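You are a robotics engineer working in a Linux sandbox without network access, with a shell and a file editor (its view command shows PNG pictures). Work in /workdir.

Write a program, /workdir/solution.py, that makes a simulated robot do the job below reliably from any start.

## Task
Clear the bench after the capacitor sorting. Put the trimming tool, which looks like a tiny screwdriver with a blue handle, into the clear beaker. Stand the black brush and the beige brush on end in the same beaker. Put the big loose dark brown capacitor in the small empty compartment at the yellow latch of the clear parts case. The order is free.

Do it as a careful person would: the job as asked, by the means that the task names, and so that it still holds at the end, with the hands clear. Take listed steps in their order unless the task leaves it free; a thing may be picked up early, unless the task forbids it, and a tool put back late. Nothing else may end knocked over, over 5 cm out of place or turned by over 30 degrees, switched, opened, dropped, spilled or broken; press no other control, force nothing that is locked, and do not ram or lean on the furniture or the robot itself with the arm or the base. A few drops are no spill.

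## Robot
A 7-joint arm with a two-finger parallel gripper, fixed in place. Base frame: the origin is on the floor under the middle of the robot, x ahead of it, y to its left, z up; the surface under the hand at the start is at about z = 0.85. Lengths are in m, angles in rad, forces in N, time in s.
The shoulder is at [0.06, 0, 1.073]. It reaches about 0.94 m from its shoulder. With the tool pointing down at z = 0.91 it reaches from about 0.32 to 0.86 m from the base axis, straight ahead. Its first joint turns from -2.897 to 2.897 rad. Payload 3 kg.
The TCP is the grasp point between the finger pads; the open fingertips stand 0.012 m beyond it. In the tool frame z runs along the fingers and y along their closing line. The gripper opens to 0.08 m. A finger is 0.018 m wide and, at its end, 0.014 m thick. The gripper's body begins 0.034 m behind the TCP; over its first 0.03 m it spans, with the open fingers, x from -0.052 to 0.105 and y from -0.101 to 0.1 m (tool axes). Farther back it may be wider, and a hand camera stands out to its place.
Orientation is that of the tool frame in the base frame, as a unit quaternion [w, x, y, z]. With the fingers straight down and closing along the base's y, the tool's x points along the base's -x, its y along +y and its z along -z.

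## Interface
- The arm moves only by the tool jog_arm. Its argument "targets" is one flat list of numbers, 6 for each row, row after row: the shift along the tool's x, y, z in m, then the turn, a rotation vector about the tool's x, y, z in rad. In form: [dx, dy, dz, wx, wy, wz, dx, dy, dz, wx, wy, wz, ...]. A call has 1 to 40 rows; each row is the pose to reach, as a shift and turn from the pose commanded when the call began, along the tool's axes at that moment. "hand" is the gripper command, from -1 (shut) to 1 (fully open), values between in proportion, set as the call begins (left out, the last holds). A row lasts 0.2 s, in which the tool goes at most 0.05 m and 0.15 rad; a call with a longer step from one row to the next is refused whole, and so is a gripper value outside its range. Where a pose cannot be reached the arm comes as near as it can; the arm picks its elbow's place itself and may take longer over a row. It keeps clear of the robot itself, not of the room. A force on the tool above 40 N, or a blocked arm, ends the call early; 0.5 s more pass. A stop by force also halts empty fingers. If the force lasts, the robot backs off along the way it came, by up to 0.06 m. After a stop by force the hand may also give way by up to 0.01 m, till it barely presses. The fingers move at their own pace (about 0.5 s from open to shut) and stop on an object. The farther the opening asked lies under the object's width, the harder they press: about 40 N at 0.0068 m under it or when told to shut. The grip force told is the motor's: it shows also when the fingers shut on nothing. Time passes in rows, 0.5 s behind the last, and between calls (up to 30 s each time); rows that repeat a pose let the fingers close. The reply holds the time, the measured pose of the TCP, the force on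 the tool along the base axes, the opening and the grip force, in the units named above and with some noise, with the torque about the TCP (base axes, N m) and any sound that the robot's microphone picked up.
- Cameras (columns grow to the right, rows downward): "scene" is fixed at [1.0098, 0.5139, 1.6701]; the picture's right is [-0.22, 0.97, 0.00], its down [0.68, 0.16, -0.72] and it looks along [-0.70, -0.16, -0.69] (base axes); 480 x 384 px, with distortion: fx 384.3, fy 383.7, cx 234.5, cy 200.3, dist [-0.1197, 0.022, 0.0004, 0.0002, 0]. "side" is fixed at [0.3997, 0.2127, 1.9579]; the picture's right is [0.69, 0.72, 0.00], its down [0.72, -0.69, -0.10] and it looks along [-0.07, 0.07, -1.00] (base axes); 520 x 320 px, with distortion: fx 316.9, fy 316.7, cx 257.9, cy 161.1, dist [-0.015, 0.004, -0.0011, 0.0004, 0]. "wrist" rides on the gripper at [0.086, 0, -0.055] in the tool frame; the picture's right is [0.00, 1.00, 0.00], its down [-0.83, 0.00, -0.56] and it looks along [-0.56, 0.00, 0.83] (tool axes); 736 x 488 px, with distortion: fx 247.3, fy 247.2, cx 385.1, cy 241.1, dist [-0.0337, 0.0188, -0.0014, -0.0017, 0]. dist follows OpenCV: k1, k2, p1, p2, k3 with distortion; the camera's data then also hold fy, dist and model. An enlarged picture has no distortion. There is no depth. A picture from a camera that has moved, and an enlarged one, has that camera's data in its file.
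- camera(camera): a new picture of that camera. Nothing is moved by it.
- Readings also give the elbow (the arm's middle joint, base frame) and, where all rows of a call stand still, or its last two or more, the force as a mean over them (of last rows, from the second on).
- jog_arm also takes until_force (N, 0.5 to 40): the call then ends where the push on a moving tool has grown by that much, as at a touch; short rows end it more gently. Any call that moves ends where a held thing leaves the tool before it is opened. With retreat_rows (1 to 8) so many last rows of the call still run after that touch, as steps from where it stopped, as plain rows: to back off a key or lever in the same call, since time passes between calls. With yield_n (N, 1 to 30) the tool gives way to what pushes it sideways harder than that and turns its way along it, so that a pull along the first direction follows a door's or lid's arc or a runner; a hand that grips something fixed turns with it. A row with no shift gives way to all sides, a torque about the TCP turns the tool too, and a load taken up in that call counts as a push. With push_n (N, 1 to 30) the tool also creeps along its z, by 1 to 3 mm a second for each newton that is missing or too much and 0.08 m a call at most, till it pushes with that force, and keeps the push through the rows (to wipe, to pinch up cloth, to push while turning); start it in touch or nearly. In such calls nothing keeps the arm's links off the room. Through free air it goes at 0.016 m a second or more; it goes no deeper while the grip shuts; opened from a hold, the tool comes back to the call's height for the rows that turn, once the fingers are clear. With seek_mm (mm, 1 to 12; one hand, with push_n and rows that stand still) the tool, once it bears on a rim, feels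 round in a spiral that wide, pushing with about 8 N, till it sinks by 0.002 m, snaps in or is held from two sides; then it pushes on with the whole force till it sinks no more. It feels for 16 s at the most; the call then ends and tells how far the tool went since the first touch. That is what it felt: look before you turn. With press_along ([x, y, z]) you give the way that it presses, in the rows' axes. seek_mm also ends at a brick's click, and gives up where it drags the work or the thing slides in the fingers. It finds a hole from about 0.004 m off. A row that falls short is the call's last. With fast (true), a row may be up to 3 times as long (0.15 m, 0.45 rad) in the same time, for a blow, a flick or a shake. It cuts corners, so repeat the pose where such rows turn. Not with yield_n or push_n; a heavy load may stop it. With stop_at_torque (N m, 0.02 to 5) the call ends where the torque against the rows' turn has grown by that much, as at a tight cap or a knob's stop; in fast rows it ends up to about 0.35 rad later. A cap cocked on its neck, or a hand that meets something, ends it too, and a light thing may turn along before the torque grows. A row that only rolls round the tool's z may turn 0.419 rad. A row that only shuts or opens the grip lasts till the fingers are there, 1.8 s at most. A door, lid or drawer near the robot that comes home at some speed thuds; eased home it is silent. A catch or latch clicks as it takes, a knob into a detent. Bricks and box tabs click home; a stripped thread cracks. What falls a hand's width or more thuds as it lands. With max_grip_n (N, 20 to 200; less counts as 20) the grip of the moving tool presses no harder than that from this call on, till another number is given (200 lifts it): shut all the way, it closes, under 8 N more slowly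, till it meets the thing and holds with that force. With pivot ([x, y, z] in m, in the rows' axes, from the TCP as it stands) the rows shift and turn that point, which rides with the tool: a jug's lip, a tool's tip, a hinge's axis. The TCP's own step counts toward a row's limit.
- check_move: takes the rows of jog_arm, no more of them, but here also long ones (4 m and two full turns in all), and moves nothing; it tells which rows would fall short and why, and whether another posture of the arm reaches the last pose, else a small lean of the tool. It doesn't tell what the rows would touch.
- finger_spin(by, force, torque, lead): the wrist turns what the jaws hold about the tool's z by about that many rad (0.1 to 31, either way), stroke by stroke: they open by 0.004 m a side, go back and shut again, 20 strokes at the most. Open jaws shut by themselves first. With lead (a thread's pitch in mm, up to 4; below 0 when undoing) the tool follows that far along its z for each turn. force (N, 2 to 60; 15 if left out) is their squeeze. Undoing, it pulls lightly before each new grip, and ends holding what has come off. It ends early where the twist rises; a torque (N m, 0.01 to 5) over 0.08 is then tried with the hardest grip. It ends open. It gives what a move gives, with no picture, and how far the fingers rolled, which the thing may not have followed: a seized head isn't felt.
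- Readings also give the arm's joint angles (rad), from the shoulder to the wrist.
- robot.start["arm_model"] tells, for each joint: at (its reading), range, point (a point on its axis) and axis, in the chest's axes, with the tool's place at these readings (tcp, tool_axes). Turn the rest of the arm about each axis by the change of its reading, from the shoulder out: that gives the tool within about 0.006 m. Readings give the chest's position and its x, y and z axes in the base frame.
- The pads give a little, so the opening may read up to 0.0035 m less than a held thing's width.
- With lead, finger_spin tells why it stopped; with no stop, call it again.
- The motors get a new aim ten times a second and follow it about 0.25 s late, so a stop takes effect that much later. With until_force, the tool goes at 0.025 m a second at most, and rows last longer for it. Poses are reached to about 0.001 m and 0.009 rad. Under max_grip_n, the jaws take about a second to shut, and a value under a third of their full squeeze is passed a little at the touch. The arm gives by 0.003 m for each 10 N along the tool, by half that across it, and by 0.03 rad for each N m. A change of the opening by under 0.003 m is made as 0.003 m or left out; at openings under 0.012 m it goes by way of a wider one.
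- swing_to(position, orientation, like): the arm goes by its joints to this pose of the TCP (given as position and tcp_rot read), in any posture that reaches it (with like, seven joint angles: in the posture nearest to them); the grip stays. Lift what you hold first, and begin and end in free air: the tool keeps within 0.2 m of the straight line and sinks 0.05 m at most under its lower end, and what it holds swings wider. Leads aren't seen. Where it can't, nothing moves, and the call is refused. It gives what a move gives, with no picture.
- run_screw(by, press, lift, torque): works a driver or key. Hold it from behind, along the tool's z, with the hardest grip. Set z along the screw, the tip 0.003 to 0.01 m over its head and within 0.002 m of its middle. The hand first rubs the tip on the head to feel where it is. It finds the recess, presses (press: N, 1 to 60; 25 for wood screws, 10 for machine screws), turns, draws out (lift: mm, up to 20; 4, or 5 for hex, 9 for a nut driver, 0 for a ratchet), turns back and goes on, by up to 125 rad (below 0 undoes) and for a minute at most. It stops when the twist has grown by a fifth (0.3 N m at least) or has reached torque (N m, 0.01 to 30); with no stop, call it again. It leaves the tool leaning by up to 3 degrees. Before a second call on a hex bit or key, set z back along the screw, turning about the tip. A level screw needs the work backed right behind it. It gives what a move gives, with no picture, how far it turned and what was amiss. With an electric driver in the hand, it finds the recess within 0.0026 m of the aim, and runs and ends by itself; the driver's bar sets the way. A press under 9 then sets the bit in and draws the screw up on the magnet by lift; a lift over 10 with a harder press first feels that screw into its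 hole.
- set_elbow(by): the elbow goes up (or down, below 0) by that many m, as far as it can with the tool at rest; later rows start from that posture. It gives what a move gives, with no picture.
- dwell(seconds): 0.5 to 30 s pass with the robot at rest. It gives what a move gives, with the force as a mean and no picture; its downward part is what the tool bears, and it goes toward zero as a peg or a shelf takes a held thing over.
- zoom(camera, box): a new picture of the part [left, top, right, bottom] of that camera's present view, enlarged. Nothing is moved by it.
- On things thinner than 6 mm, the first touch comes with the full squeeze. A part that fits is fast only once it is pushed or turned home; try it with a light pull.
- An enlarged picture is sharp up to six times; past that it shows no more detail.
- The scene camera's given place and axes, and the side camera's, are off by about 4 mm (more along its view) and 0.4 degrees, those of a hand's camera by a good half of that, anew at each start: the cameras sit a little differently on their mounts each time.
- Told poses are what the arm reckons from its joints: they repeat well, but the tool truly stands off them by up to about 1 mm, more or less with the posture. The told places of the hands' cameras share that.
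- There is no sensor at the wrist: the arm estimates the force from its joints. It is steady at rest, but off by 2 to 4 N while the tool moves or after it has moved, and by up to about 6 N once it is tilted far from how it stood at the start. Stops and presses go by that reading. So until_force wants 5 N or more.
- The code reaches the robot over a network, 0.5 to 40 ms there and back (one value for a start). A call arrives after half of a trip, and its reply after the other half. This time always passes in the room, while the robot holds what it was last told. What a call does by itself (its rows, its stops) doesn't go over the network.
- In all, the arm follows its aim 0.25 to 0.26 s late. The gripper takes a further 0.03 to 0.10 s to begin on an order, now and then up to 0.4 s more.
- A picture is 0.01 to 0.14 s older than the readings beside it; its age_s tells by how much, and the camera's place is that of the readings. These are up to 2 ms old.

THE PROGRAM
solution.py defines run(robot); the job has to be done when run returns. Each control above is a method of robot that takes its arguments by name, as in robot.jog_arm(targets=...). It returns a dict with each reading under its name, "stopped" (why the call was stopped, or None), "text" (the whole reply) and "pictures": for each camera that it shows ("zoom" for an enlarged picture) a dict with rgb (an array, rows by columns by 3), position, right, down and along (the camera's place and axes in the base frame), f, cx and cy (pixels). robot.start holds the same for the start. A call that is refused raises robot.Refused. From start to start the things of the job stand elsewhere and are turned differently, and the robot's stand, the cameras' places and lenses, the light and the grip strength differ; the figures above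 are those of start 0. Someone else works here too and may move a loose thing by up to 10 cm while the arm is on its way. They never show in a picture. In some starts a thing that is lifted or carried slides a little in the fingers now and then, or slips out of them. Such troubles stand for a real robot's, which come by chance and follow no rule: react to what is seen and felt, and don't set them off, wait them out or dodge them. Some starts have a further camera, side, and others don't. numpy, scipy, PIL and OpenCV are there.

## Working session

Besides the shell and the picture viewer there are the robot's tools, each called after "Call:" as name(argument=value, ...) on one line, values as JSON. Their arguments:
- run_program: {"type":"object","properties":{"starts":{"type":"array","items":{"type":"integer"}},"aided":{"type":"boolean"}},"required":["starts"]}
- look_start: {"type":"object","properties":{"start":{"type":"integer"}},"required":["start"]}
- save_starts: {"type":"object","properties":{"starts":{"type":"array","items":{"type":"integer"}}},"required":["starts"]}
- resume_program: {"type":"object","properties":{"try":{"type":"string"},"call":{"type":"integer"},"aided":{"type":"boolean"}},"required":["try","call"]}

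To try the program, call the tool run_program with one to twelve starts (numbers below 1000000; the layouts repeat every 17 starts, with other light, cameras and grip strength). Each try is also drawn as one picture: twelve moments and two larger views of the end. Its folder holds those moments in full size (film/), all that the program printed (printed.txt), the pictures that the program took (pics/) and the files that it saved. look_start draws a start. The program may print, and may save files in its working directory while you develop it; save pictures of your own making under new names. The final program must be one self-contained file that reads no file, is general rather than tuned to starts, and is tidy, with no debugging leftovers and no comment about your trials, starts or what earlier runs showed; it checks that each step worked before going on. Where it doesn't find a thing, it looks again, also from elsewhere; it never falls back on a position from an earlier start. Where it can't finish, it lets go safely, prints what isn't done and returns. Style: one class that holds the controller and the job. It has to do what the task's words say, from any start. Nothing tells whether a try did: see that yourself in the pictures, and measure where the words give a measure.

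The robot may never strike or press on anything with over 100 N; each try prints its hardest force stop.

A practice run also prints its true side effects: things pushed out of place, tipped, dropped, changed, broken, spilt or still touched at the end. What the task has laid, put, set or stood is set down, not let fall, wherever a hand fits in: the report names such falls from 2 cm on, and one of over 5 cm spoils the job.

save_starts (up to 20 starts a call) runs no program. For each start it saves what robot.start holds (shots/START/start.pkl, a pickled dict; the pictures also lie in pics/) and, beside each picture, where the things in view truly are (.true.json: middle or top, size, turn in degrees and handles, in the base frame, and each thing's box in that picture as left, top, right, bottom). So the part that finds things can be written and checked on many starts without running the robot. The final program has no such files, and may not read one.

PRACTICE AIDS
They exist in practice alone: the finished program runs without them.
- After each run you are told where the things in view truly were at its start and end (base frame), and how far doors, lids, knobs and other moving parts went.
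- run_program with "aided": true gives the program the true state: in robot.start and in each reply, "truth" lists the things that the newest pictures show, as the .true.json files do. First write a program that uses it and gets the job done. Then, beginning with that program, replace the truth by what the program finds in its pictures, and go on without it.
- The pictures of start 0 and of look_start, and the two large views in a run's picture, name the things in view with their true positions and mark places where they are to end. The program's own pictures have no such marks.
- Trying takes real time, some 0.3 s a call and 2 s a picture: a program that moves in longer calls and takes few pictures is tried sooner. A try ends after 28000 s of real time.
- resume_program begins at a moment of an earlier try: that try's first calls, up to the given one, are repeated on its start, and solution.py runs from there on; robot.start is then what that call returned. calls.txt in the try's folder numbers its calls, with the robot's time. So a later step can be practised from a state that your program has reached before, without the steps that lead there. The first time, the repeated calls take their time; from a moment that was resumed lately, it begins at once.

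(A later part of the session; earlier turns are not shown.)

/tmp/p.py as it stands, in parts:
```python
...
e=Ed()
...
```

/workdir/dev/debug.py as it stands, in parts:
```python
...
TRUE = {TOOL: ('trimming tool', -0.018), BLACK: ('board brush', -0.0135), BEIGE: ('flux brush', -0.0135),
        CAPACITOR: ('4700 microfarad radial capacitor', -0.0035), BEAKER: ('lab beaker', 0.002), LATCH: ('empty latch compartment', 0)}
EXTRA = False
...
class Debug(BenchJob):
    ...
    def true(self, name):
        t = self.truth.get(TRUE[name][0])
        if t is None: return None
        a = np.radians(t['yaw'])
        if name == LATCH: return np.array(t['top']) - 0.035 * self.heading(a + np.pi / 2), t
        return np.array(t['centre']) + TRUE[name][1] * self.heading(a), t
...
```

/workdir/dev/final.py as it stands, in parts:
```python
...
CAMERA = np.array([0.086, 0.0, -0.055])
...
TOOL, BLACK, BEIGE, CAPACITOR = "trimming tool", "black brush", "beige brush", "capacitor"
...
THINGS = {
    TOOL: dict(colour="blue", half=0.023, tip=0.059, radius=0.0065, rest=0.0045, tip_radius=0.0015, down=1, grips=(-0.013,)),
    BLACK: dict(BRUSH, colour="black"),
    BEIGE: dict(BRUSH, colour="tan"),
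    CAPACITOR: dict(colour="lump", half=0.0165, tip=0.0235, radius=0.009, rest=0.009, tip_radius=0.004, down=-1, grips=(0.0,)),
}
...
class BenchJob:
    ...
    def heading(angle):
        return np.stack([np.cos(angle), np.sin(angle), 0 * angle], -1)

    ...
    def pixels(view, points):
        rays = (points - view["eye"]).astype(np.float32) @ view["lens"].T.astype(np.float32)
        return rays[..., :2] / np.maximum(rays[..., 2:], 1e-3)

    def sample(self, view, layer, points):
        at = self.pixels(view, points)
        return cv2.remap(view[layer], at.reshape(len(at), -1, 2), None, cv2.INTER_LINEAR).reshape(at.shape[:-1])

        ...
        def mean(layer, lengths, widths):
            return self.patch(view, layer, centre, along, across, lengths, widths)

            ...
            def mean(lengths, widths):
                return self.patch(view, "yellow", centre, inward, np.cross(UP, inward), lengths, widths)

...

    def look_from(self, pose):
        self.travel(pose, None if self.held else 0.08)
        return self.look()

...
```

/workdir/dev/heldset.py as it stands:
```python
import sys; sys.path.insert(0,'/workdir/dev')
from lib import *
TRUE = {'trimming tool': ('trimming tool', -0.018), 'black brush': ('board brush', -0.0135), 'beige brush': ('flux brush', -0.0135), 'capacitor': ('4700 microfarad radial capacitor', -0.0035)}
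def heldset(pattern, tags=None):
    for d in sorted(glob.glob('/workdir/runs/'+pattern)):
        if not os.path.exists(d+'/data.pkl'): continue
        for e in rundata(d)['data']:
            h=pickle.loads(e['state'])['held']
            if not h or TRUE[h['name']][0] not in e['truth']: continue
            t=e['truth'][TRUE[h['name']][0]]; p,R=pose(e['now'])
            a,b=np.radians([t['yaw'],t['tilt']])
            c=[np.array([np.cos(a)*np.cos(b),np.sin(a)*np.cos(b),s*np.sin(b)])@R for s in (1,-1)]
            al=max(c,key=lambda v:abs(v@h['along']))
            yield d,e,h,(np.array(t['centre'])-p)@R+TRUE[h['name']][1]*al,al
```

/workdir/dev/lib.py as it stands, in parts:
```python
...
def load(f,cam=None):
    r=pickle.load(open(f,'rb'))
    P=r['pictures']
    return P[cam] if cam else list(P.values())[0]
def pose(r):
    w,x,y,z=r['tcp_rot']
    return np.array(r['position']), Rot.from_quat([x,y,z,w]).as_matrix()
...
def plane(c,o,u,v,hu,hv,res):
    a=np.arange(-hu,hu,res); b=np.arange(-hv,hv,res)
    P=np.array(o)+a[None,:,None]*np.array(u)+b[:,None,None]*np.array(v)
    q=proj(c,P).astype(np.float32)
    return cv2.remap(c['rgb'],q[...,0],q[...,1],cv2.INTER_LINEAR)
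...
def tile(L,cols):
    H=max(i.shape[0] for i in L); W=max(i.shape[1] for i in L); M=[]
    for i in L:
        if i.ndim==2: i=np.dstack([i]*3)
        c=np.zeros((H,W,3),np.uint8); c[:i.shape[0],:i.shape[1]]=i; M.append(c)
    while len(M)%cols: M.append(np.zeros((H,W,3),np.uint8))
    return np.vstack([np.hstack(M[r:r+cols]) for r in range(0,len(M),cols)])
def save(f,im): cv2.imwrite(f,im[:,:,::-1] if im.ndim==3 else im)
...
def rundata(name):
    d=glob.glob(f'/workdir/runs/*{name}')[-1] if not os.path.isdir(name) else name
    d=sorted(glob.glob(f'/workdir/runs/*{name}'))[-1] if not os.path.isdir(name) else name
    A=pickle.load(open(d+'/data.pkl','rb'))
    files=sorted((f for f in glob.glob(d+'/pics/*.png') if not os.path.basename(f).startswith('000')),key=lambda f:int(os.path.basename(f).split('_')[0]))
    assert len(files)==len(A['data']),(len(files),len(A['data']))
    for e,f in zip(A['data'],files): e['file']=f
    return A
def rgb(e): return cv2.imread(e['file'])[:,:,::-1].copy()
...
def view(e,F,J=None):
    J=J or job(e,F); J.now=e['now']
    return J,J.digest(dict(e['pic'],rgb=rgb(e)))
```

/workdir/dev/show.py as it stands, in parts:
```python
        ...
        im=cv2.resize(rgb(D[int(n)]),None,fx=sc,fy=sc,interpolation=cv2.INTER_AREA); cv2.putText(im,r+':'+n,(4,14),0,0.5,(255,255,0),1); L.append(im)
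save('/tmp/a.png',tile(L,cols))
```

```bash
cd /workdir && cat > /tmp/t.py <<'E'
import sys; sys.path.insert(0,'dev')
from lib import *
N=['trimming tool','board brush','flux brush','4700 microfarad radial capacitor','lab beaker']
for d in sorted(glob.glob('runs/00[67]*')):
    s=int(d.split('start')[1])
    import json
    f=glob.glob(d+'/pics/000*')
    T={t['name']:t for t in json.load(open(f'shots/{s%17}/pics/000_scene.true.json'))} if isinstance(json.load(open(f'shots/{s%17}/pics/000_scene.true.json')),list) else None
    D=pickle.load(open(d+'/data.pkl','rb'))['data']
    out=[]
    for n in N:
        first=[(e['n'],e['truth'][n]['centre']) for e in D if n in e['truth']]
        if n in T and first: out.append((n[:5],int(1000*np.linalg.norm(np.subtract(first[0][1],T[n]['centre']))),first[0][0]))
    print(d,out)
E
python3 /tmp/t.py; grep -h "moved [0-9][0-9]" runs/00[67]*/log.txt | cut -c1-120; cat runs/007_start33/printed.txt | head -20; ls runs/007_start33/pics | head -5
```

```text
191   263  spot capacitor 0.78 err [-1.0, -1.6] moved 218
 69    91  spot black brush 0.91 err [-0.6, -1.1] moved 11
128   163  spot beaker 0.72 err [-1.4, 0.1] moved 25
145   174  spot beaker 0.69 err [0.0, 0.4] moved 30
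173   195  spot beaker 0.57 err [-1.4, -0.6] moved 27
198   224  spot capacitor 0.9 err [-0.1, 0.7] moved 497
 48    70  spot black brush 0.7 err [-11.0, 1.5] moved 13
 54    77  spot black brush 0.9 err [-0.2, -1.2] moved 11
trimming tool: the fingers did not close on it
black brush: the way leads past the robot's stand
black brush: the way leads past the robot's stand
black brush: the way leads past the robot's stand
black brush: the way leads past the robot's stand
black brush: the way leads past the robot's stand
black brush: the way leads past the robot's stand
brown 0.05898911
Not put away: black brush
000_scene.json
000_scene.png
000_side.json
000_side.png
000_wrist.jsonTraceback (most recent call last):
  File "/tmp/t.py", line 13, in <module>
    if n in T and first: out.append((n[:5],int(1000*np.linalg.norm(np.subtract(first[0][1],T[n]['centre']))),first[0][0]))
       ^^^^^^
TypeError: argument of type 'NoneType' is not iterable
```

```bash
cd /workdir && cat > /tmp/t.py <<'E'
import sys; sys.path.insert(0,'dev')
from lib import *
import json
N=['trimming tool','board brush','flux brush','4700 microfarad radial capacitor','lab beaker']
for d in sorted(glob.glob('runs/00[67]*')):
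    s=int(d.split('start')[1])
    j=json.load(open(f'shots/{s%17}/pics/000_scene.true.json'))
    T={t['name']:t for t in j['things']}
    D=pickle.load(open(d+'/data.pkl','rb'))['data']
    out=[]
    for n in N:
        first=[(e['n'],e['truth'][n]['centre']) for e in D if n in e['truth']]
        if n in T and first: out.append((n[:5],int(1000*np.linalg.norm(np.subtract(first[0][1],T[n]['centre']))),first[0][0]))
    print(d,out)
E
python3 /tmp/t.py; grep -B3 -A3 "capacitor.*moved [0-9][0-9][0-9]" runs/00[67]*/log.txt | cut -c1-220
```

```text
runs/006_start26 [('trimm', 0, 2), ('board', 0, 2), ('flux ', 0, 2), ('4700 ', 0, 2), ('lab b', 0, 2)]
runs/006_start27 [('trimm', 0, 2), ('board', 0, 2), ('flux ', 0, 2), ('4700 ', 0, 2), ('lab b', 0, 2)]
runs/007_start28 [('trimm', 1, 2), ('board', 0, 2), ('flux ', 0, 2), ('4700 ', 0, 2), ('lab b', 0, 2)]
runs/007_start29 [('trimm', 0, 2), ('board', 0, 2), ('flux ', 0, 2), ('4700 ', 0, 2), ('lab b', 0, 2)]
runs/007_start30 [('trimm', 1, 2), ('board', 0, 2), ('flux ', 0, 2), ('4700 ', 1, 2), ('lab b', 0, 2)]
runs/007_start31 [('trimm', 0, 2), ('board', 0, 2), ('flux ', 0, 2), ('4700 ', 0, 2), ('lab b', 0, 2)]
runs/007_start32 [('trimm', 0, 2), ('board', 0, 2), ('flux ', 1, 2), ('4700 ', 0, 2), ('lab b', 0, 2)]
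runs/007_start33 [('trimm', 0, 2), ('board', 0, 2), ('flux ', 0, 2), ('4700 ', 0, 2), ('lab b', 0, 2)]
runs/007_start34 [('trimm', 0, 2), ('board', 0, 2), ('flux ', 0, 2), ('4700 ', 0, 2), ('lab b', 0, 2)]
runs/007_start35 [('trimm', 0, 2), ('board', 0, 2), ('flux ', 0, 2), ('4700 ', 0, 2), ('lab b', 0, 2)]
runs/006_start27/log.txt-189   258  standing trimming tool 0.35 err [-9.0, 7.0, 3.0] lean 8 true tilt 73
runs/006_start27/log.txt-189   258  standing black brush 0.5 err [-4.0, 12.0, 3.0] lean 10 true tilt 68
runs/006_start27/log.txt-189   258  standing beige brush 0.58 err [-0.0, 0.0, -3.0] lean 30 true tilt 62
runs/006_start27/log.txt:191   263  spot capacitor 0.78 err [-1.0, -1.6] moved 218
runs/006_start27/log.txt-193   265  spot capacitor 0.86 err [-0.1, -1.2] moved 1
runs/006_start27/log.txt-193   265  NOSPOT beaker [0.0] around [0.382, 0.186, 0.944] true ([0.383, 0.185, 0.897], 0)
runs/006_start27/log.txt-194   265 GRASP capacitor (True,) ([0.068, 0.56, 0.863, 5.528, 0.0], 0.0, 0.038, np.float64(-1.0))
--
runs/007_start28/log.txt-185   202 RECOVER RuntimeError('there is no room for the fingers') [0.362, 0.403, 1.019, 4.691, 0.347]
runs/007_start28/log.txt-188   205  NOSPOT capacitor [0.31, 0.19] around [0.273, 0.153, 0.859] true ([0.11, 0.619, 0.859], 0)
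runs/007_start28/log.txt-196   216 survey {'capacitor': [0.73, 0.66, 0.61]} [3.068, -0.75, -1.635]
runs/007_start28/log.txt:198   224  spot capacitor 0.9 err [-0.1, 0.7] moved 497
runs/007_start28/log.txt-199   224 GRASP capacitor (True,) ([0.111, 0.623, 0.863, 4.51, 0.0], 0.0, 0.038, -0.96)
runs/007_start28/log.txt-201   228  confirm capacitor 0.85 err [0.6, -0.3]
runs/007_start28/log.txt-204   234  sink [0.111, 0.622, 0.863, 4.531, 0.0] short 0.8 q [1.6, 0.5, -0.1, 1.9, 0.1, 0.7, 0.0] F [-0.5, -2.1, 3.1]
```

```bash
cd /workdir && cat > /tmp/t.py <<'E'
import sys; sys.path.insert(0,'dev')
from lib import *
from heldset import *
L=[];cnt={}
for d,e,h,c,a in heldset('00[67]*'):
    cnt[h['name'],e['tag']]=cnt.get((h['name'],e['tag']),0)+1
    if e['tag']=='look_from' or e['tag']=='stow' or e['tag']=='look':
        im=rgb(e)[0:488,300:470].copy(); cv2.putText(im,d[-2:]+':'+str(e['n']),(4,14),0,0.5,(255,255,0),1); L.append((h['name'],im))
print(cnt,len(L))
L.sort(key=lambda t:t[0])
save('/tmp/a.png',tile([i for n,i in L[::2]][:22],11))
E
python3 /tmp/t.py
```

```text
{('trimming tool', 'put_away'): 12, ('trimming tool', 'stow'): 8, ('trimming tool', 'sink'): 20, ('black brush', 'put_away'): 10, ('black brush', 'stow'): 13, ('black brush', 'sink'): 14, ('beige brush', 'put_away'): 21, ('beige brush', 'lay_down'): 12, ('beige brush', 'sink'): 35, ('beige brush', 'stow'): 26, ('capacitor', 'put_away'): 12, ('capacitor', 'stow'): 6, ('capacitor', 'sink'): 20, ('trimming tool', 'lay_down'): 2, ('black brush', 'look_from'): 16, ('beige brush', 'look_from'): 43, ('trimming tool', 'look_from'): 21, ('black brush', 'lay_down'): 1, ('capacitor', 'look_from'): 24} 157
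```

View /tmp/a.png

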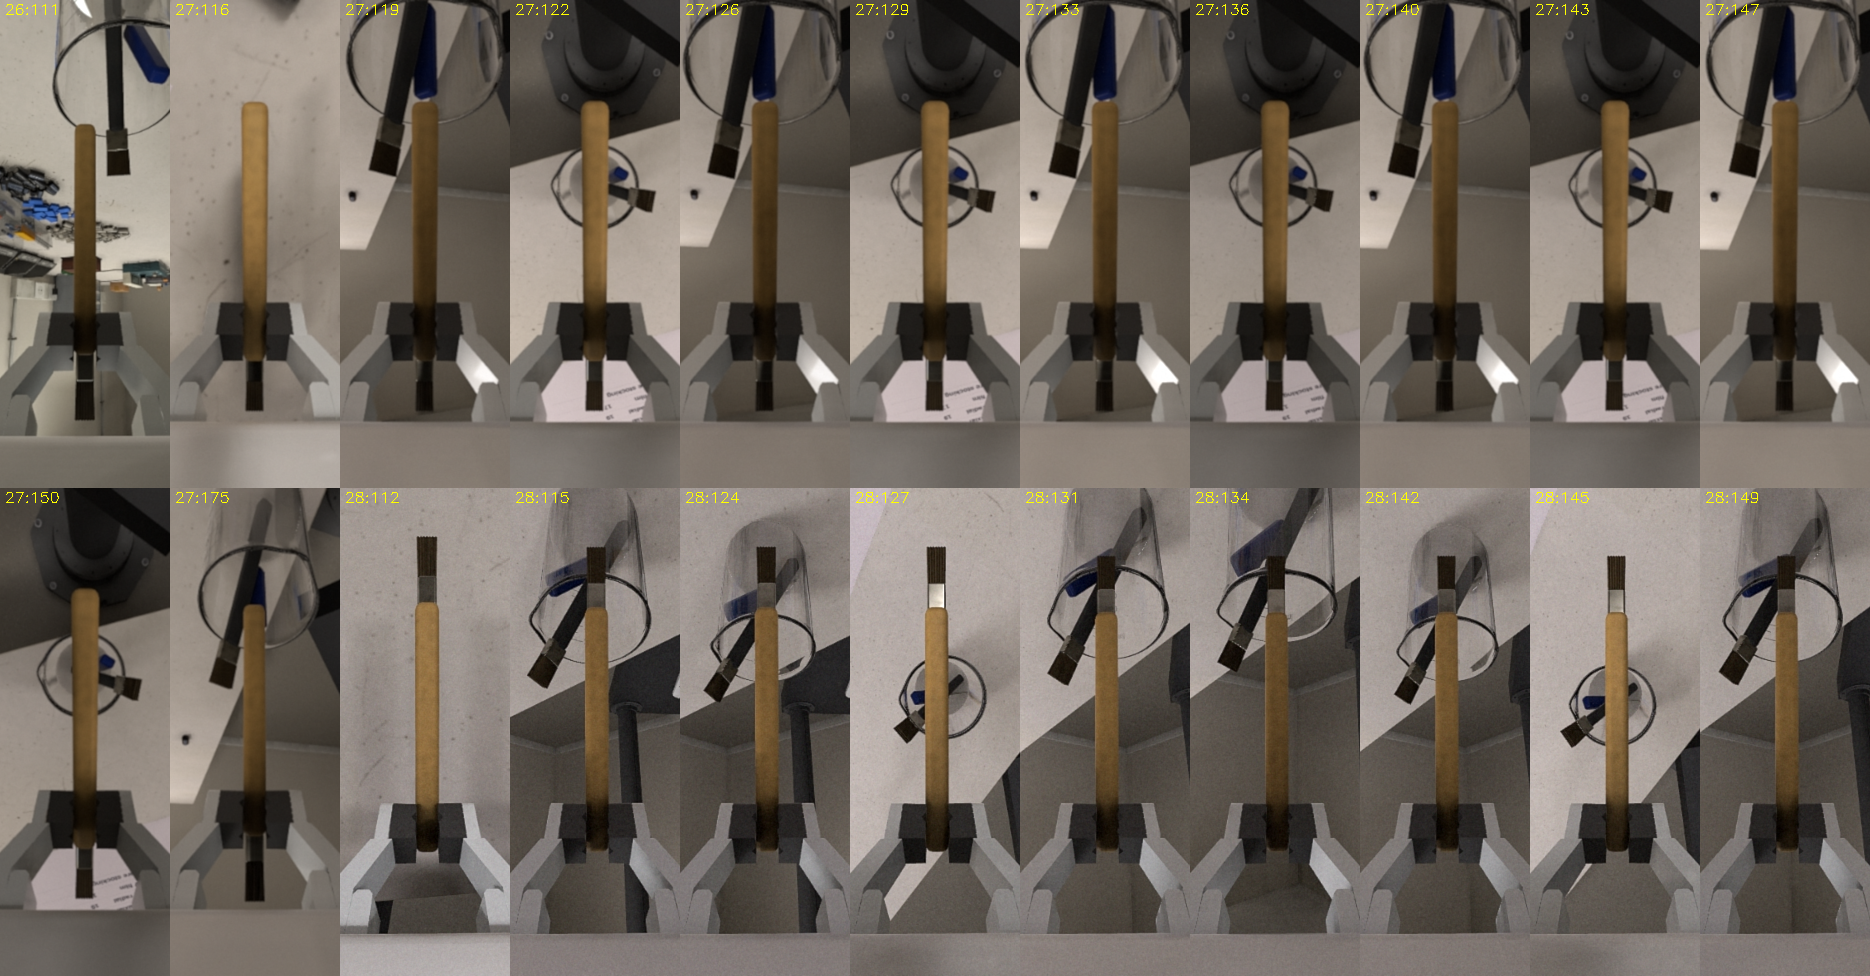

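```bash
cd /workdir && cat > /tmp/t.py <<'E'
import sys; sys.path.insert(0,'dev')
from lib import *
from heldset import *
L=[];seen=set()
for d,e,h,c,a in heldset('00[67]*'):
    if e['tag']=='look_from' and h['name'] in('black brush','trimming tool') and (d,h['name']) not in seen and pose(e['now'])[1][2,0]<-0.3:
        seen.add((d,h['name']))
        im=rgb(e)[60:450,320:450].copy(); cv2.putText(im,d[-2:]+':'+str(e['n']),(4,14),0,0.5,(255,255,0),1); L.append((h['name'],im))
L.sort(key=lambda t:t[0])
save('/tmp/a.png',tile([i for n,i in L],9))
E
python3 /tmp/t.py
```

```text
(no output)
```

View /tmp/a.png

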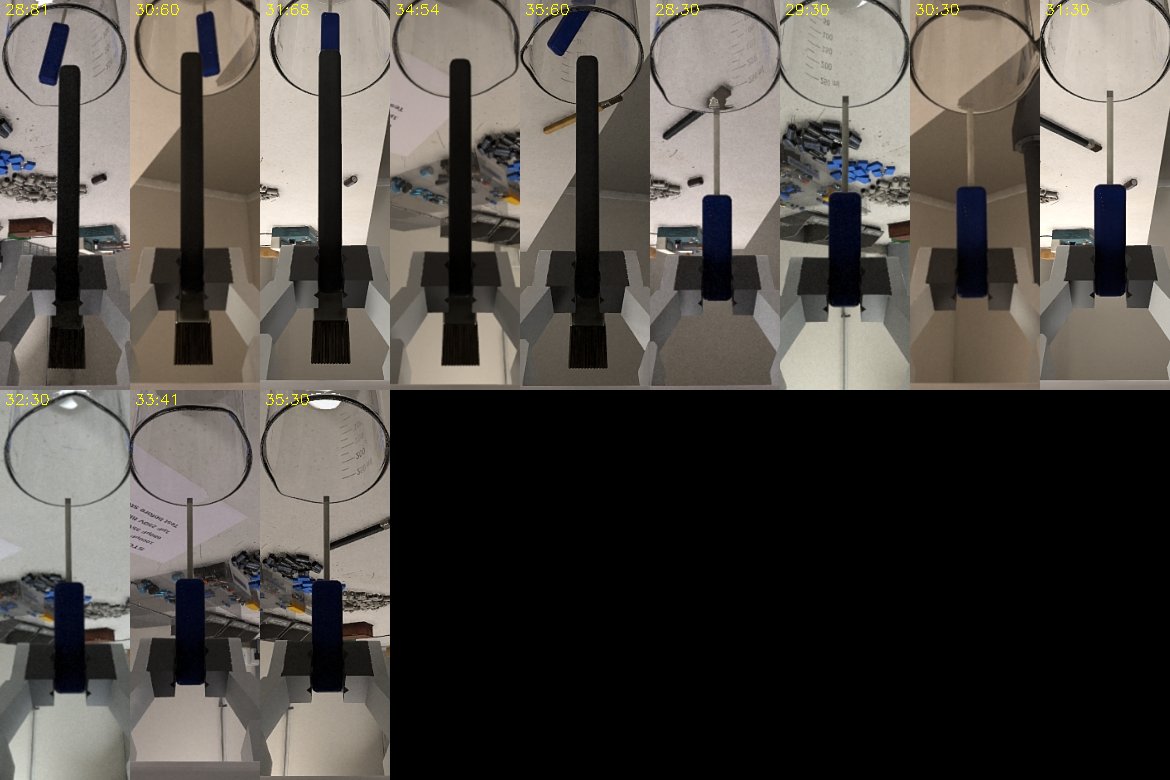

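```bash
cd /workdir && python3 -c "import scipy,cv2,numpy;print(scipy.__version__,cv2.__version__,numpy.__version__)" && cat > dev/gauge.py <<'E'
import sys,time; sys.path.insert(0,'/workdir/dev')
from lib import *
from heldset import *
import final as F
from final import *
from scipy import optimize
WID={TOOL:0.0129,BLACK:0.0098,BEIGE:0.0098}
ENDS={TOOL:[(-0.023,0.003),(0.023,0.003),(0.059,0.0)],BLACK:[(-0.0525,0.003),(0.0795,0.002)],BEIGE:[(-0.0525,0.003),(0.0525,0.003),(0.0795,0.002)]}
def layers(e,v):
    p=e['pic']; M=np.array([[p["f"], 0, p["cx"]], [0, p.get("fy", p["f"]), p["cy"]], [0, 0, 1]])
    im=cv2.GaussianBlur(cv2.undistort(rgb(e),M,np.array(p['dist'])).astype(np.float32),(0,0),0.9)
    for k,(a,b) in dict(side=(1,0),end=(0,1)).items():
        g=np.linalg.norm(cv2.Sobel(im,cv2.CV_32F,a,b),axis=2)
        v[k]=g/(cv2.dilate(g,np.ones((1+8*b,1+8*a),np.uint8))+25)
def samp(J,v,k,P):
    at=J.pixels(v,P); return cv2.remap(v[k],at.reshape(len(at),-1,2),None,cv2.INTER_CUBIC).reshape(at.shape[:-1])
def gauge(J,v,held,free=None):
    name=held['name']; sh=THINGS[name]
    grip=-held['centre']@held['along']; pivot=held['centre']+grip*held['along']
    a0=np.arctan2(held['along'][2],held['along'][0])
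    def poses(x):
        along=np.c_[np.cos(a0+x[:,2]),x[:,4],np.sin(a0+x[:,2])]
        return pivot+x[:,[0,3,1]]-grip*along,along
    S=np.linspace(0.004-sh['half'],sh['half']-0.004,24)
    def score(x):
        c,a=poses(x); n=np.cross(a,[0,1,0])
        P=(c[:,None]+S[:,None]*a[:,None]); P=np.concatenate([P+[0,s*WID[name]/2,0] for s in (1,-1)],1)
        W=lambda P:v['tcp']+P@v['axes'].T
        tot=samp(J,v,'side',W(P)).mean(1)
        for s,h in ENDS[name]:
            E=c+s*a; sight=E-CAMERA
            E=E-h*n*np.sign((sight*n).sum(1,keepdims=True)*(sight*a).sum(1,keepdims=True)*-s)
            tot=tot+0.15*samp(J,v,'end',W(E[:,None]+np.linspace(-1,1,4)[:,None]*[0,0.003 if abs(s)<=sh['half'] else min(sh['tip_radius'],0.006)/2,0])).mean(1)
        return tot-PRIOR*np.linalg.norm(x[:,:3]/[0.018,0.018,0.35],axis=1)
    r=optimize.differential_evolution(lambda x:-score(x.T),[(-b,b) for b in (0.018,0.018,0.35,0.001,0.015)],popsize=40,maxiter=70,tol=0,polish=False,vectorized=True,updating='deferred',seed=1,x0=np.zeros(5),strategy='rand1bin',recombination=0.9,mutation=(0.3,0.8))
    c,a=poses(r.x[None]); return c[0],a[0],-r.fun
PRIOR=0.05
if __name__=='__main__':
    rng=np.random.default_rng(0); R={}
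    for i,(d,e,h,c,a) in enumerate(heldset('007*')):
        if h['name']==CAPACITOR or e['tag'] not in('look_from','stow'): continue
        if ('start28' in d and h['name']==BEIGE): continue
        J,v=view(e,F); layers(e,v)
        if len(sys.argv)>1:
            t=rng.uniform(-0.2,0.2); Rm=Rot.from_rotvec([0,t,0]).as_matrix()
            h=dict(h,centre=Rm@h['centre']+rng.uniform(-0.009,0.009,3)*[1,0,1],along=Rm@h['along'])
        t=time.time(); c2,a2,fit=gauge(J,v,h); t=time.time()-t
        sh=THINGS[h['name']]; s=sh['tip'] if sh['down']>0 else -sh['half']
        err=(c2+s*a2)-(c+s*a); n=np.cross(a,[0,1,0]); g=-c@a; eg=(c2+g*a2)-(c+g*a)
        print(d[-2:],e['n'],h['name'][:5],e['tag'][:4],'fit %.2f'%fit,'foot along %.1f across %.1f'%(err@a*1e3,err@n*1e3),'grip across %.1f'%(eg@n*1e3),'ang %.1f'%np.degrees(a2@n),'a=%d'%np.degrees(np.arctan2(a[2],a[0])),'%.2fs'%t)
E
python3 dev/gauge.py | sort -k3,3 -s
```

```text
1.16.1 4.12.0 2.3.5
29 85 beige look fit 1.25 foot along 0.5 across 8.1 grip across 6.4 ang -1.0 a=-139 0.15s
29 87 beige look fit 1.27 foot along 0.1 across 3.7 grip across 5.9 ang 1.3 a=-139 0.15s
29 88 beige look fit 1.27 foot along 0.4 across 3.7 grip across 5.7 ang 1.1 a=-139 0.15s
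29 90 beige stow fit 1.29 foot along -0.1 across 3.4 grip across 5.8 ang 1.3 a=-139 0.15s
30 112 beige look fit 1.17 foot along -0.0 across 5.1 grip across 5.9 ang 0.5 a=-139 0.15s
30 113 beige look fit 1.17 foot along 0.1 across 5.1 grip across 5.6 ang 0.3 a=-139 0.15s
30 115 beige stow fit 1.15 foot along 0.5 across 5.4 grip across 5.9 ang 0.3 a=-139 0.15s
31 99 beige look fit 1.17 foot along -1.9 across 2.3 grip across 6.5 ang 2.7 a=-156 0.15s
31 101 beige look fit 1.12 foot along 4.8 across 5.1 grip across 3.1 ang -1.3 a=-156 0.15s
31 102 beige look fit 1.13 foot along 4.8 across 4.9 grip across 3.0 ang -1.3 a=-156 0.17s
31 104 beige stow fit 1.11 foot along 2.6 across 7.0 grip across 5.1 ang -1.2 a=-156 0.18s
32 104 beige look fit 1.24 foot along 0.2 across 4.3 grip across 6.1 ang 1.0 a=-139 0.17s
32 105 beige look fit 1.23 foot along 0.1 across 4.2 grip across 6.3 ang 1.2 a=-139 0.18s
32 107 beige stow fit 1.23 foot along -0.6 across 4.7 grip across 6.5 ang 1.0 a=-139 0.18s
33 93 beige look fit 1.18 foot along 0.8 across -9.3 grip across 14.3 ang 14.2 a=-146 0.17s
33 95 beige look fit 1.24 foot along 2.3 across 5.5 grip across 4.8 ang -0.4 a=-129 0.17s
33 96 beige look fit 1.25 foot along 2.3 across 5.7 grip across 4.4 ang -0.7 a=-129 0.18s
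33 98 beige stow fit 1.22 foot along 2.4 across 2.5 grip across 5.7 ang 1.8 a=-130 0.18s
34 121 beige look fit 1.15 foot along 1.1 across 8.0 grip across 6.0 ang -1.2 a=-140 0.17s
34 123 beige look fit 1.15 foot along -0.0 across 5.4 grip across 7.1 ang 1.0 a=-140 0.18s
34 124 beige look fit 1.16 foot along 0.1 across 5.5 grip across 7.0 ang 0.9 a=-140 0.18s
34 126 beige stow fit 1.17 foot along 3.4 across 7.5 grip across 4.1 ang -1.9 a=-140 0.18s
35 112 beige look fit 1.18 foot along -0.1 across 4.0 grip across 5.6 ang 0.9 a=-139 0.18s
35 113 beige look fit 1.19 foot along -0.2 across 4.1 grip across 5.7 ang 0.9 a=-139 0.17s
35 115 beige stow fit 1.16 foot along 1.6 across 7.2 grip across 5.2 ang -1.2 a=-139 0.17s
28 81 black look fit 1.16 foot along 1.6 across 6.0 grip across 5.3 ang -0.4 a=-140 0.14s
28 82 black look fit 1.16 foot along 1.5 across 6.2 grip across 5.4 ang -0.4 a=-140 0.14s
28 84 black stow fit 1.17 foot along 1.4 across 5.1 grip across 5.7 ang 0.4 a=-139 0.14s
30 58 black look fit 1.18 foot along 0.7 across 7.2 grip across 6.2 ang -0.6 a=-139 0.14s
30 60 black look fit 1.11 foot along -0.2 across 4.5 grip across 6.5 ang 1.2 a=-139 0.14s
30 61 black look fit 1.10 foot along -0.8 across 3.8 grip across 7.1 ang 1.9 a=-139 0.14s
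30 63 black stow fit 1.10 foot along -0.7 across 2.9 grip across 7.3 ang 2.6 a=-139 0.14s
31 66 black look fit 1.21 foot along 0.7 across 6.7 grip across 6.2 ang -0.3 a=-139 0.14s
31 68 black look fit 1.16 foot along 2.2 across 5.4 grip across 4.4 ang -0.6 a=-139 0.14s
31 69 black look fit 1.17 foot along 1.0 across 5.2 grip across 4.4 ang -0.5 a=-139 0.14s
31 71 black stow fit 1.19 foot along 1.7 across 4.4 grip across 4.7 ang 0.1 a=-140 0.14s
34 52 black look fit 1.17 foot along -0.0 across 6.8 grip across 7.4 ang 0.3 a=-140 0.17s
34 54 black look fit 1.13 foot along -1.0 across 1.3 grip across 8.6 ang 4.2 a=-140 0.16s
34 55 black look fit 1.12 foot along -1.0 across 1.5 grip across 8.6 ang 4.1 a=-140 0.16s
34 57 black stow fit 1.12 foot along -0.5 across 2.6 grip across 7.6 ang 2.9 a=-139 0.16s
35 58 black look fit 1.21 foot along -0.3 across 5.2 grip across 6.7 ang 0.9 a=-140 0.16s
35 60 black look fit 1.16 foot along 0.1 across 4.4 grip across 5.7 ang 0.8 a=-140 0.16s
35 61 black look fit 1.16 foot along 0.0 across 4.2 grip across 5.6 ang 0.8 a=-140 0.17s
35 63 black stow fit 1.15 foot along 0.4 across 4.9 grip across 5.3 ang 0.3 a=-140 0.18s
28 28 trimm look fit 1.30 foot along -0.3 across 0.2 grip across -5.0 ang 4.1 a=32 0.15s
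28 30 trimm look fit 1.28 foot along -2.5 across 0.5 grip across -5.1 ang 4.3 a=35 0.14s
28 31 trimm look fit 1.28 foot along -2.5 across 0.5 grip across -5.1 ang 4.4 a=35 0.15s
28 33 trimm stow fit 1.26 foot along -2.1 across 1.3 grip across -4.4 ang 4.4 a=35 0.14s
29 28 trimm look fit 1.26 foot along -0.9 across 0.8 grip across -5.7 ang 5.1 a=32 0.14s
29 30 trimm look fit 1.20 foot along -2.5 across 1.8 grip across -4.1 ang 4.6 a=31 0.15s
29 31 trimm look fit 1.19 foot along -2.3 across 2.3 grip across -4.4 ang 5.3 a=31 0.15s
29 33 trimm stow fit 1.19 foot along -1.2 across -5.0 grip across 1.3 ang -5.0 a=32 0.15s
30 28 trimm look fit 1.23 foot along -1.1 across -0.0 grip across -6.1 ang 4.7 a=41 0.15s
30 30 trimm look fit 1.18 foot along -1.3 across 0.9 grip across -4.7 ang 4.4 a=40 0.15s
30 31 trimm look fit 1.17 foot along -1.4 across 1.1 grip across -4.3 ang 4.2 a=40 0.14s
31 28 trimm look fit 1.31 foot along -1.1 across -1.4 grip across -5.2 ang 3.0 a=33 0.14s
31 30 trimm look fit 1.30 foot along -1.7 across 0.6 grip across -4.2 ang 3.9 a=32 0.14s
31 31 trimm look fit 1.30 foot along -1.6 across 0.8 grip across -4.1 ang 4.0 a=32 0.14s
31 33 trimm stow fit 1.28 foot along -1.3 across 0.7 grip across -4.4 ang 4.1 a=32 0.14s
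32 28 trimm look fit 1.30 foot along -0.1 across -0.4 grip across -6.2 ang 4.5 a=41 0.18s
32 30 trimm look fit 1.14 foot along -1.6 across -6.2 grip across -5.1 ang -0.8 a=40 0.18s
32 31 trimm look fit 1.15 foot along -1.7 across -6.4 grip across -5.1 ang -1.0 a=40 0.17s
33 39 trimm look fit 1.27 foot along -0.3 across -0.8 grip across -5.7 ang 3.8 a=41 0.17s
33 41 trimm look fit 1.16 foot along -2.3 across -6.2 grip across -5.7 ang -0.4 a=39 0.18s
33 42 trimm look fit 1.16 foot along -2.2 across -6.2 grip across -5.6 ang -0.4 a=39 0.17s
35 28 trimm look fit 1.24 foot along 0.0 across 1.4 grip across -6.0 ang 5.8 a=39 0.17s
35 30 trimm look fit 1.15 foot along -0.7 across -5.2 grip across -4.9 ang -0.2 a=40 0.18s
35 31 trimm look fit 1.17 foot along -0.6 across -5.0 grip across -4.9 ang -0.1 a=40 0.16s
```

```bash
cd /workdir && cat > /tmp/t.py <<'E'
import sys; sys.path.insert(0,'dev')
from gauge import *
acc={}
for d,e,h,c,a in heldset('007*'):
    if h['name']==CAPACITOR or e['tag'] not in('look_from','put_away'): continue
    if ('start28' in d and h['name']==BEIGE): continue
    J,v=view(e,F); layers(e,v); name=h['name']; sh=THINGS[name]
    n=np.cross(a,[0,1,0]); n*=np.sign(n@(CAMERA-c))
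    W=lambda P:v['tcp']+P@v['axes'].T
    ys=np.arange(0.003,0.009,0.00005); out=[]
    for seg in np.array_split(np.linspace(0.004-sh['half'],sh['half']-0.004,30),3):
        w=[]
        for sg in (1,-1):
            P=c+0.004*n+seg[:,None,None]*a+sg*ys[:,None]*[0,1,0]
            w.append(ys[samp(J,v,'side',W(P)).mean(0).argmax()])
        out.append(sum(w)*1e3)
    for s,hh in ENDS[name]:
        hh=0.004 if hh==0.003 else hh
        ss=np.arange(-0.004,0.004,0.0001)
        P=c+hh*n+(s+ss)[:,None,None]*a+np.linspace(-1,1,4)[:,None]*[0,0.003 if hh else 0.0007,0]
        out.append(ss[samp(J,v,'end',W(P)).mean(1).argmax()]*1e3)
    acc.setdefault(name,[]).append(out)
for k,A in acc.items():
    A=np.array(A); print(k,len(A)); print(np.percentile(A,[10,25,50,75,90],axis=0).round(2))
E
python3 /tmp/t.py
```

```text
trimming tool 28
[[12.37 12.44 12.45 -1.73 -2.3  -1.39]
 [12.55 12.45 12.55 -1.03 -1.75 -0.4 ]
 [12.65 12.58 12.65 -0.7  -1.25  0.8 ]
 [12.96 12.7  12.75 -0.1  -0.68  1.67]
 [13.12 12.72 12.85  0.1  -0.24  2.35]]
black brush 20
[[ 9.55  9.55  9.5  -0.1   1.09]
 [ 9.55  9.6   9.55  0.27  1.4 ]
 [ 9.68  9.7   9.65  1.4   1.8 ]
 [ 9.8   9.8   9.7   1.92  2.2 ]
 [ 9.85  9.86  9.75  2.6   2.38]]
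beige brush 29
[[ 9.59  9.6   9.45 -2.38 -0.52 -0.12]
 [ 9.65  9.7   9.55  0.2  -0.3   1.2 ]
 [ 9.9   9.8   9.85  1.3   0.2   1.8 ]
 [10.    9.95 10.1   1.9   1.2   2.3 ]
 [10.   10.   10.2   2.72  2.02  2.6 ]]
```

```bash
cd /workdir && python3 - <<'E'
t=open('dev/gauge.py').read()
t=t.replace("WID={TOOL:0.0129,BLACK:0.0098,BEIGE:0.0098}","WID={TOOL:0.0127,BLACK:0.0097,BEIGE:0.0097}")
t=t.replace("0.023,0.003)","0.023,0.004)").replace("0.0525,0.003)","0.0525,0.004)")
t=t.replace("n=np.cross(a,[0,1,0])\n        P=(c[:,None]+S","n=np.cross(a,[0,1,0])*-sh['down']\n        P=((c+0.004*n)[:,None]+S")
t=t.replace("E=E-h*n*np.sign((sight*n).sum(1,keepdims=True)*(sight*a).sum(1,keepdims=True)*-s)","E=E+h*n")
t=t.replace("        print(d[-2:]","        R.setdefault(h['name'],[]).append([err@a*1e3,err@n*1e3,eg@n*1e3,np.degrees(a2@n),fit])\n        if np.linalg.norm(err)>0.006: print(d[-2:]")
t+="""    for k,A in R.items(): print(k,len(A)); print(np.percentile(A,[0,10,50,90,100],axis=0).round(2))
"""
open('dev/gauge.py','w').write(t)
E
python3 dev/gauge.py; python3 dev/gauge.py r
```

```text
32 30 trimm look fit 1.20 foot along -1.5 across -5.9 grip across 1.0 ang -5.3 a=40 0.13s
32 31 trimm look fit 1.20 foot along -1.5 across -6.0 grip across 1.0 ang -5.4 a=40 0.13s
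33 41 trimm look fit 1.20 foot along -2.2 across -6.3 grip across 0.7 ang -5.3 a=39 0.13s
33 42 trimm look fit 1.20 foot along -2.2 across -6.3 grip across 0.7 ang -5.4 a=39 0.12s
33 93 beige look fit 1.17 foot along 2.3 across -16.7 grip across 10.3 ang 16.2 a=-146 0.13s
trimming tool 24
[[-2.43 -6.27  0.18 -5.38  1.19]
 [-2.34 -5.94  0.56 -5.34  1.2 ]
 [-1.45  0.48  0.97 -0.58  1.28]
 [-0.41  1.88  1.74  0.53  1.35]
 [-0.1   2.51  2.29  0.69  1.38]]
black brush 19
[[ 0.59 -2.12 -0.56 -1.13  1.17]
 [ 0.99 -1.43 -0.37 -0.84  1.18]
 [ 1.96  0.14  0.33  0.24  1.21]
 [ 2.71  1.37  0.9   0.9   1.24]
 [ 2.76  1.74  1.95  1.57  1.25]]
beige brush 25
[[ -1.23 -16.69  -0.11   0.82   1.11]
 [ -0.82  -4.37   0.41   1.17   1.15]
 [  0.46  -2.68   1.8    2.14   1.19]
 [  2.08  -0.89   3.11   3.68   1.3 ]
 [  2.53  -0.21  10.35  16.25   1.32]]
28 33 trimm stow fit 1.27 foot along -1.7 across -6.0 grip across 0.3 ang -5.0 a=35 0.13s
32 30 trimm look fit 1.17 foot along -1.5 across -5.8 grip across 1.0 ang -5.3 a=40 0.13s
32 31 trimm look fit 1.19 foot along -1.5 across -6.1 grip across 1.1 ang -5.6 a=40 0.13s
33 41 trimm look fit 1.18 foot along -2.3 across -6.3 grip across 0.8 ang -5.5 a=39 0.12s
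33 42 trimm look fit 1.20 foot along -2.3 across -6.4 grip across 0.9 ang -5.6 a=39 0.13s
33 93 beige look fit 1.16 foot along 2.3 across -16.7 grip across 10.3 ang 16.2 a=-146 0.13s
trimming tool 24
[[-2.43 -6.41  0.18 -5.64  1.16]
 [-2.34 -6.1   0.38 -5.46  1.18]
 [-1.47 -0.22  1.03 -1.28  1.26]
 [-0.42  2.06  1.69  0.64  1.33]
 [-0.06  2.5   2.42  0.74  1.35]]
black brush 19
[[-0.19 -4.35 -0.59 -1.51  1.15]
 [ 0.73 -1.87 -0.48 -0.91  1.16]
 [ 1.85  0.14  0.35  0.12  1.19]
 [ 2.61  1.86  1.25  1.37  1.22]
 [ 2.82  2.51  3.22  4.4   1.23]]
beige brush 25
[[ -1.25 -16.66  -0.02   1.12   1.09]
 [ -0.85  -4.39   0.38   1.2    1.13]
 [  0.15  -2.84   1.93   2.92   1.18]
 [  2.05  -1.03   3.11   3.69   1.28]
 [  2.5   -0.1   10.32  16.21   1.3 ]]
```

```bash
cd /workdir && sed -n 4,24p runs/007_start33/log.txt | cut -c1-330; sed -n 19,28p runs/007_start33/calls.txt | cut -c1-250; grep -h "grip 0.01[23]\|grip 0.009\|grip 0.017" runs/007*/log.txt | awk '{print $4,$5,$6,$7,$8}' | tr '\n' ';'
```

```text
 16    34  spot trimming tool 0.86 err [-1.2, 0.6] moved 3
 17    34 GRASP trimming tool (False,) ([0.016, 0.489, 0.866, 2.749, 0.7], -0.013, 0.033, -1.06)
 19    39  confirm trimming tool 0.93 err [0.4, 0.5]
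 22    44  sink [0.018, 0.489, 0.866, 2.748, 0.7] short 0.1 q [1.1, 0.2, 0.5, 2.5, 1.2, 0.6, 0.8] F [1.3, 1.3, 1.7]
 23    44    STOP jog_arm stopped in row 1: the force on the tool passed its limit at 40 N (the readings are from after the stop); the commanded pose is now the measured one [0.018, 0.4897, 0.8659] [0.0, 1.0, 3.0] 0.022
 23    45  grip 0.022 0.1 [0.0, 1.0, 3.0]
 23    45 RECOVER RuntimeError('the fingers did not close on it') [0.018, 0.49, 0.866, 2.75, 0.697]
 24    46  grip 0.03 0.1 [1.4, 0.7, 1.7]
 27    52  spot trimming tool 0.88 err [-0.5, 0.3] moved 0
 28    52 GRASP trimming tool (False,) ([0.017, 0.49, 0.866, 2.746, 0.7], -0.013, 0.033, -1.06)
 30    55  confirm trimming tool 0.94 err [0.2, -0.1]
 33    60  sink [0.018, 0.489, 0.866, 2.736, 0.7] short 0.2 q [1.0, 0.2, 0.5, 2.5, 1.2, 0.6, 0.8] F [2.3, 0.3, 1.3]
 34    61  grip 0.012 44.4 [2.3, 0.6, 1.2]
 36    63    inhand err mm [0.2, -0.5, -0.1] true tilt 1 yaw 157.0 est 0 157 w 0.012 z 0.896
 36    63  place [(4.75, -0.57, 16.1, 38), (4.45, -0.57, 16.1, 38), (3.85, -0.57, 16.1, 38), (3.25, -0.57, 16.1, 39)] [0.0, -2.0, -1.0]
 39    64    inhand err mm [0.2, -0.4, -0.6] true tilt 1 yaw 157.0 est 0 157 w 0.012 z 0.911
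 41    70    inhand err mm [1.2, 0.0, -0.0] true tilt 73 yaw -86.0 est 73 -88 w 0.012 z 1.054
 42    70    inhand err mm [1.2, 0.0, -0.0] true tilt 73 yaw -86.0 est 73 -88 w 0.012 z 1.054
 42    70  confirm beaker 0.63 err [0.2, 2.0]
 44    74    inhand err mm [1.6, -0.5, -0.5] true tilt 73 yaw -86.0 est 73 -88 w 0.012 z 0.953
 46    76    inhand err mm [1.3, -0.3, 0.1] true tilt 73 yaw -87.0 est 73 -88 w 0.012 z 0.943
19 39.2 s camera
20 40.0 s jog_arm
21 42.5 s jog_arm
22 44.3 s jog_arm
23 45.0 s jog_arm
24 46.2 s jog_arm
25 49.1 s jog_arm
26 51.9 s jog_arm
27 52.0 s camera
28 52.2 s check_move
0.012 42.0 [-0.2, 0.0, 2.4];0.009 42.4 [-1.2, -0.9, 1.0];0.009 41.8 [0.6, -1.0, 2.9];0.009 41.8 [-0.7, -0.6, 1.2];0.012 40.1 [-0.8, 0.0, 3.6];0.009 40.1 [0.5, 0.4, 2.2];0.017 39.9 [0.5, -0.9, 1.9];0.012 31.1 [-0.8, 0.1, -0.2];0.009 31.2 [-1.5, -3.2, 4.3];0.009 31.1 [-1.2, -1.5, 1.5];0.009 30.6 [-1.2, -2.9, 1.8];0.017 31.3 [-1.3, -1.4, 2.6];0.012 32.9 [0.6, 0.1, -0.4];0.009 32.8 [-1.6, -0.3, -1.4];0.009 32.6 [0.1, 0.2, -1.2];0.017 33.0 [0.3, 0.4, -1.5];0.012 26.3 [-0.6, 1.2, -2.0];0.009 25.9 [0.4, -0.8, 0.8];0.009 25.8 [1.0, 1.1, -0.1];0.017 25.9 [1.7, 0.8, 0.2];0.012 44.4 [2.3, 0.6, 1.2];0.009 43.8 [-1.1, -2.1, -0.5];0.009 42.9 [-2.0, -0.2, -1.0];0.009 43.5 [-0.3, -0.6, 0.6];0.009 43.2 [0.2, -0.9, -1.6];0.012 25.8 [0.6, 1.3, 1.7];0.009 26.2 [0.2, -1.1, 1.7];0.009 26.1 [-0.7, -0.2, 0.6];0.009 26.2 [0.6, 1.1, 1.4];0.017 26.3 [-1.2, -1.2, 2.4];
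```

```bash
cd /workdir && cat > /tmp/t.py <<'E'
import sys; sys.path.insert(0,'dev')
from lib import *
import final as F
from final import *
L=[]
for d in sorted(glob.glob('runs/00[67]*')):
    D=rundata(d)['data']
    for e in (D[5],D[-1]):
        J,v=view(e,F); t=e['truth'].get('empty latch compartment')
        if not t: print(d,'none'); continue
        a=np.radians(t['yaw']); u=J.heading(a); w=J.heading(a+np.pi/2)
        c=np.array(t['top'])+[0,0,0.012]
        im=plane(dict(e['pic'],rgb=rgb(e)),c,u,w,0.045,0.045,0.0006)
        g=np.arange(-0.045,0.045,0.0006); P=c+g[None,:,None]*u+g[:,None,None]*w
        b=J.sample(v,'brown',P); l=J.sample(v,'lump',P)
        L+= [np.vstack([im,np.dstack([b*255,l*255,0*b]).astype(np.uint8)])]
save('/tmp/a.png',tile(L,10))
E
python3 /tmp/t.py
```

```text
(no output)
```

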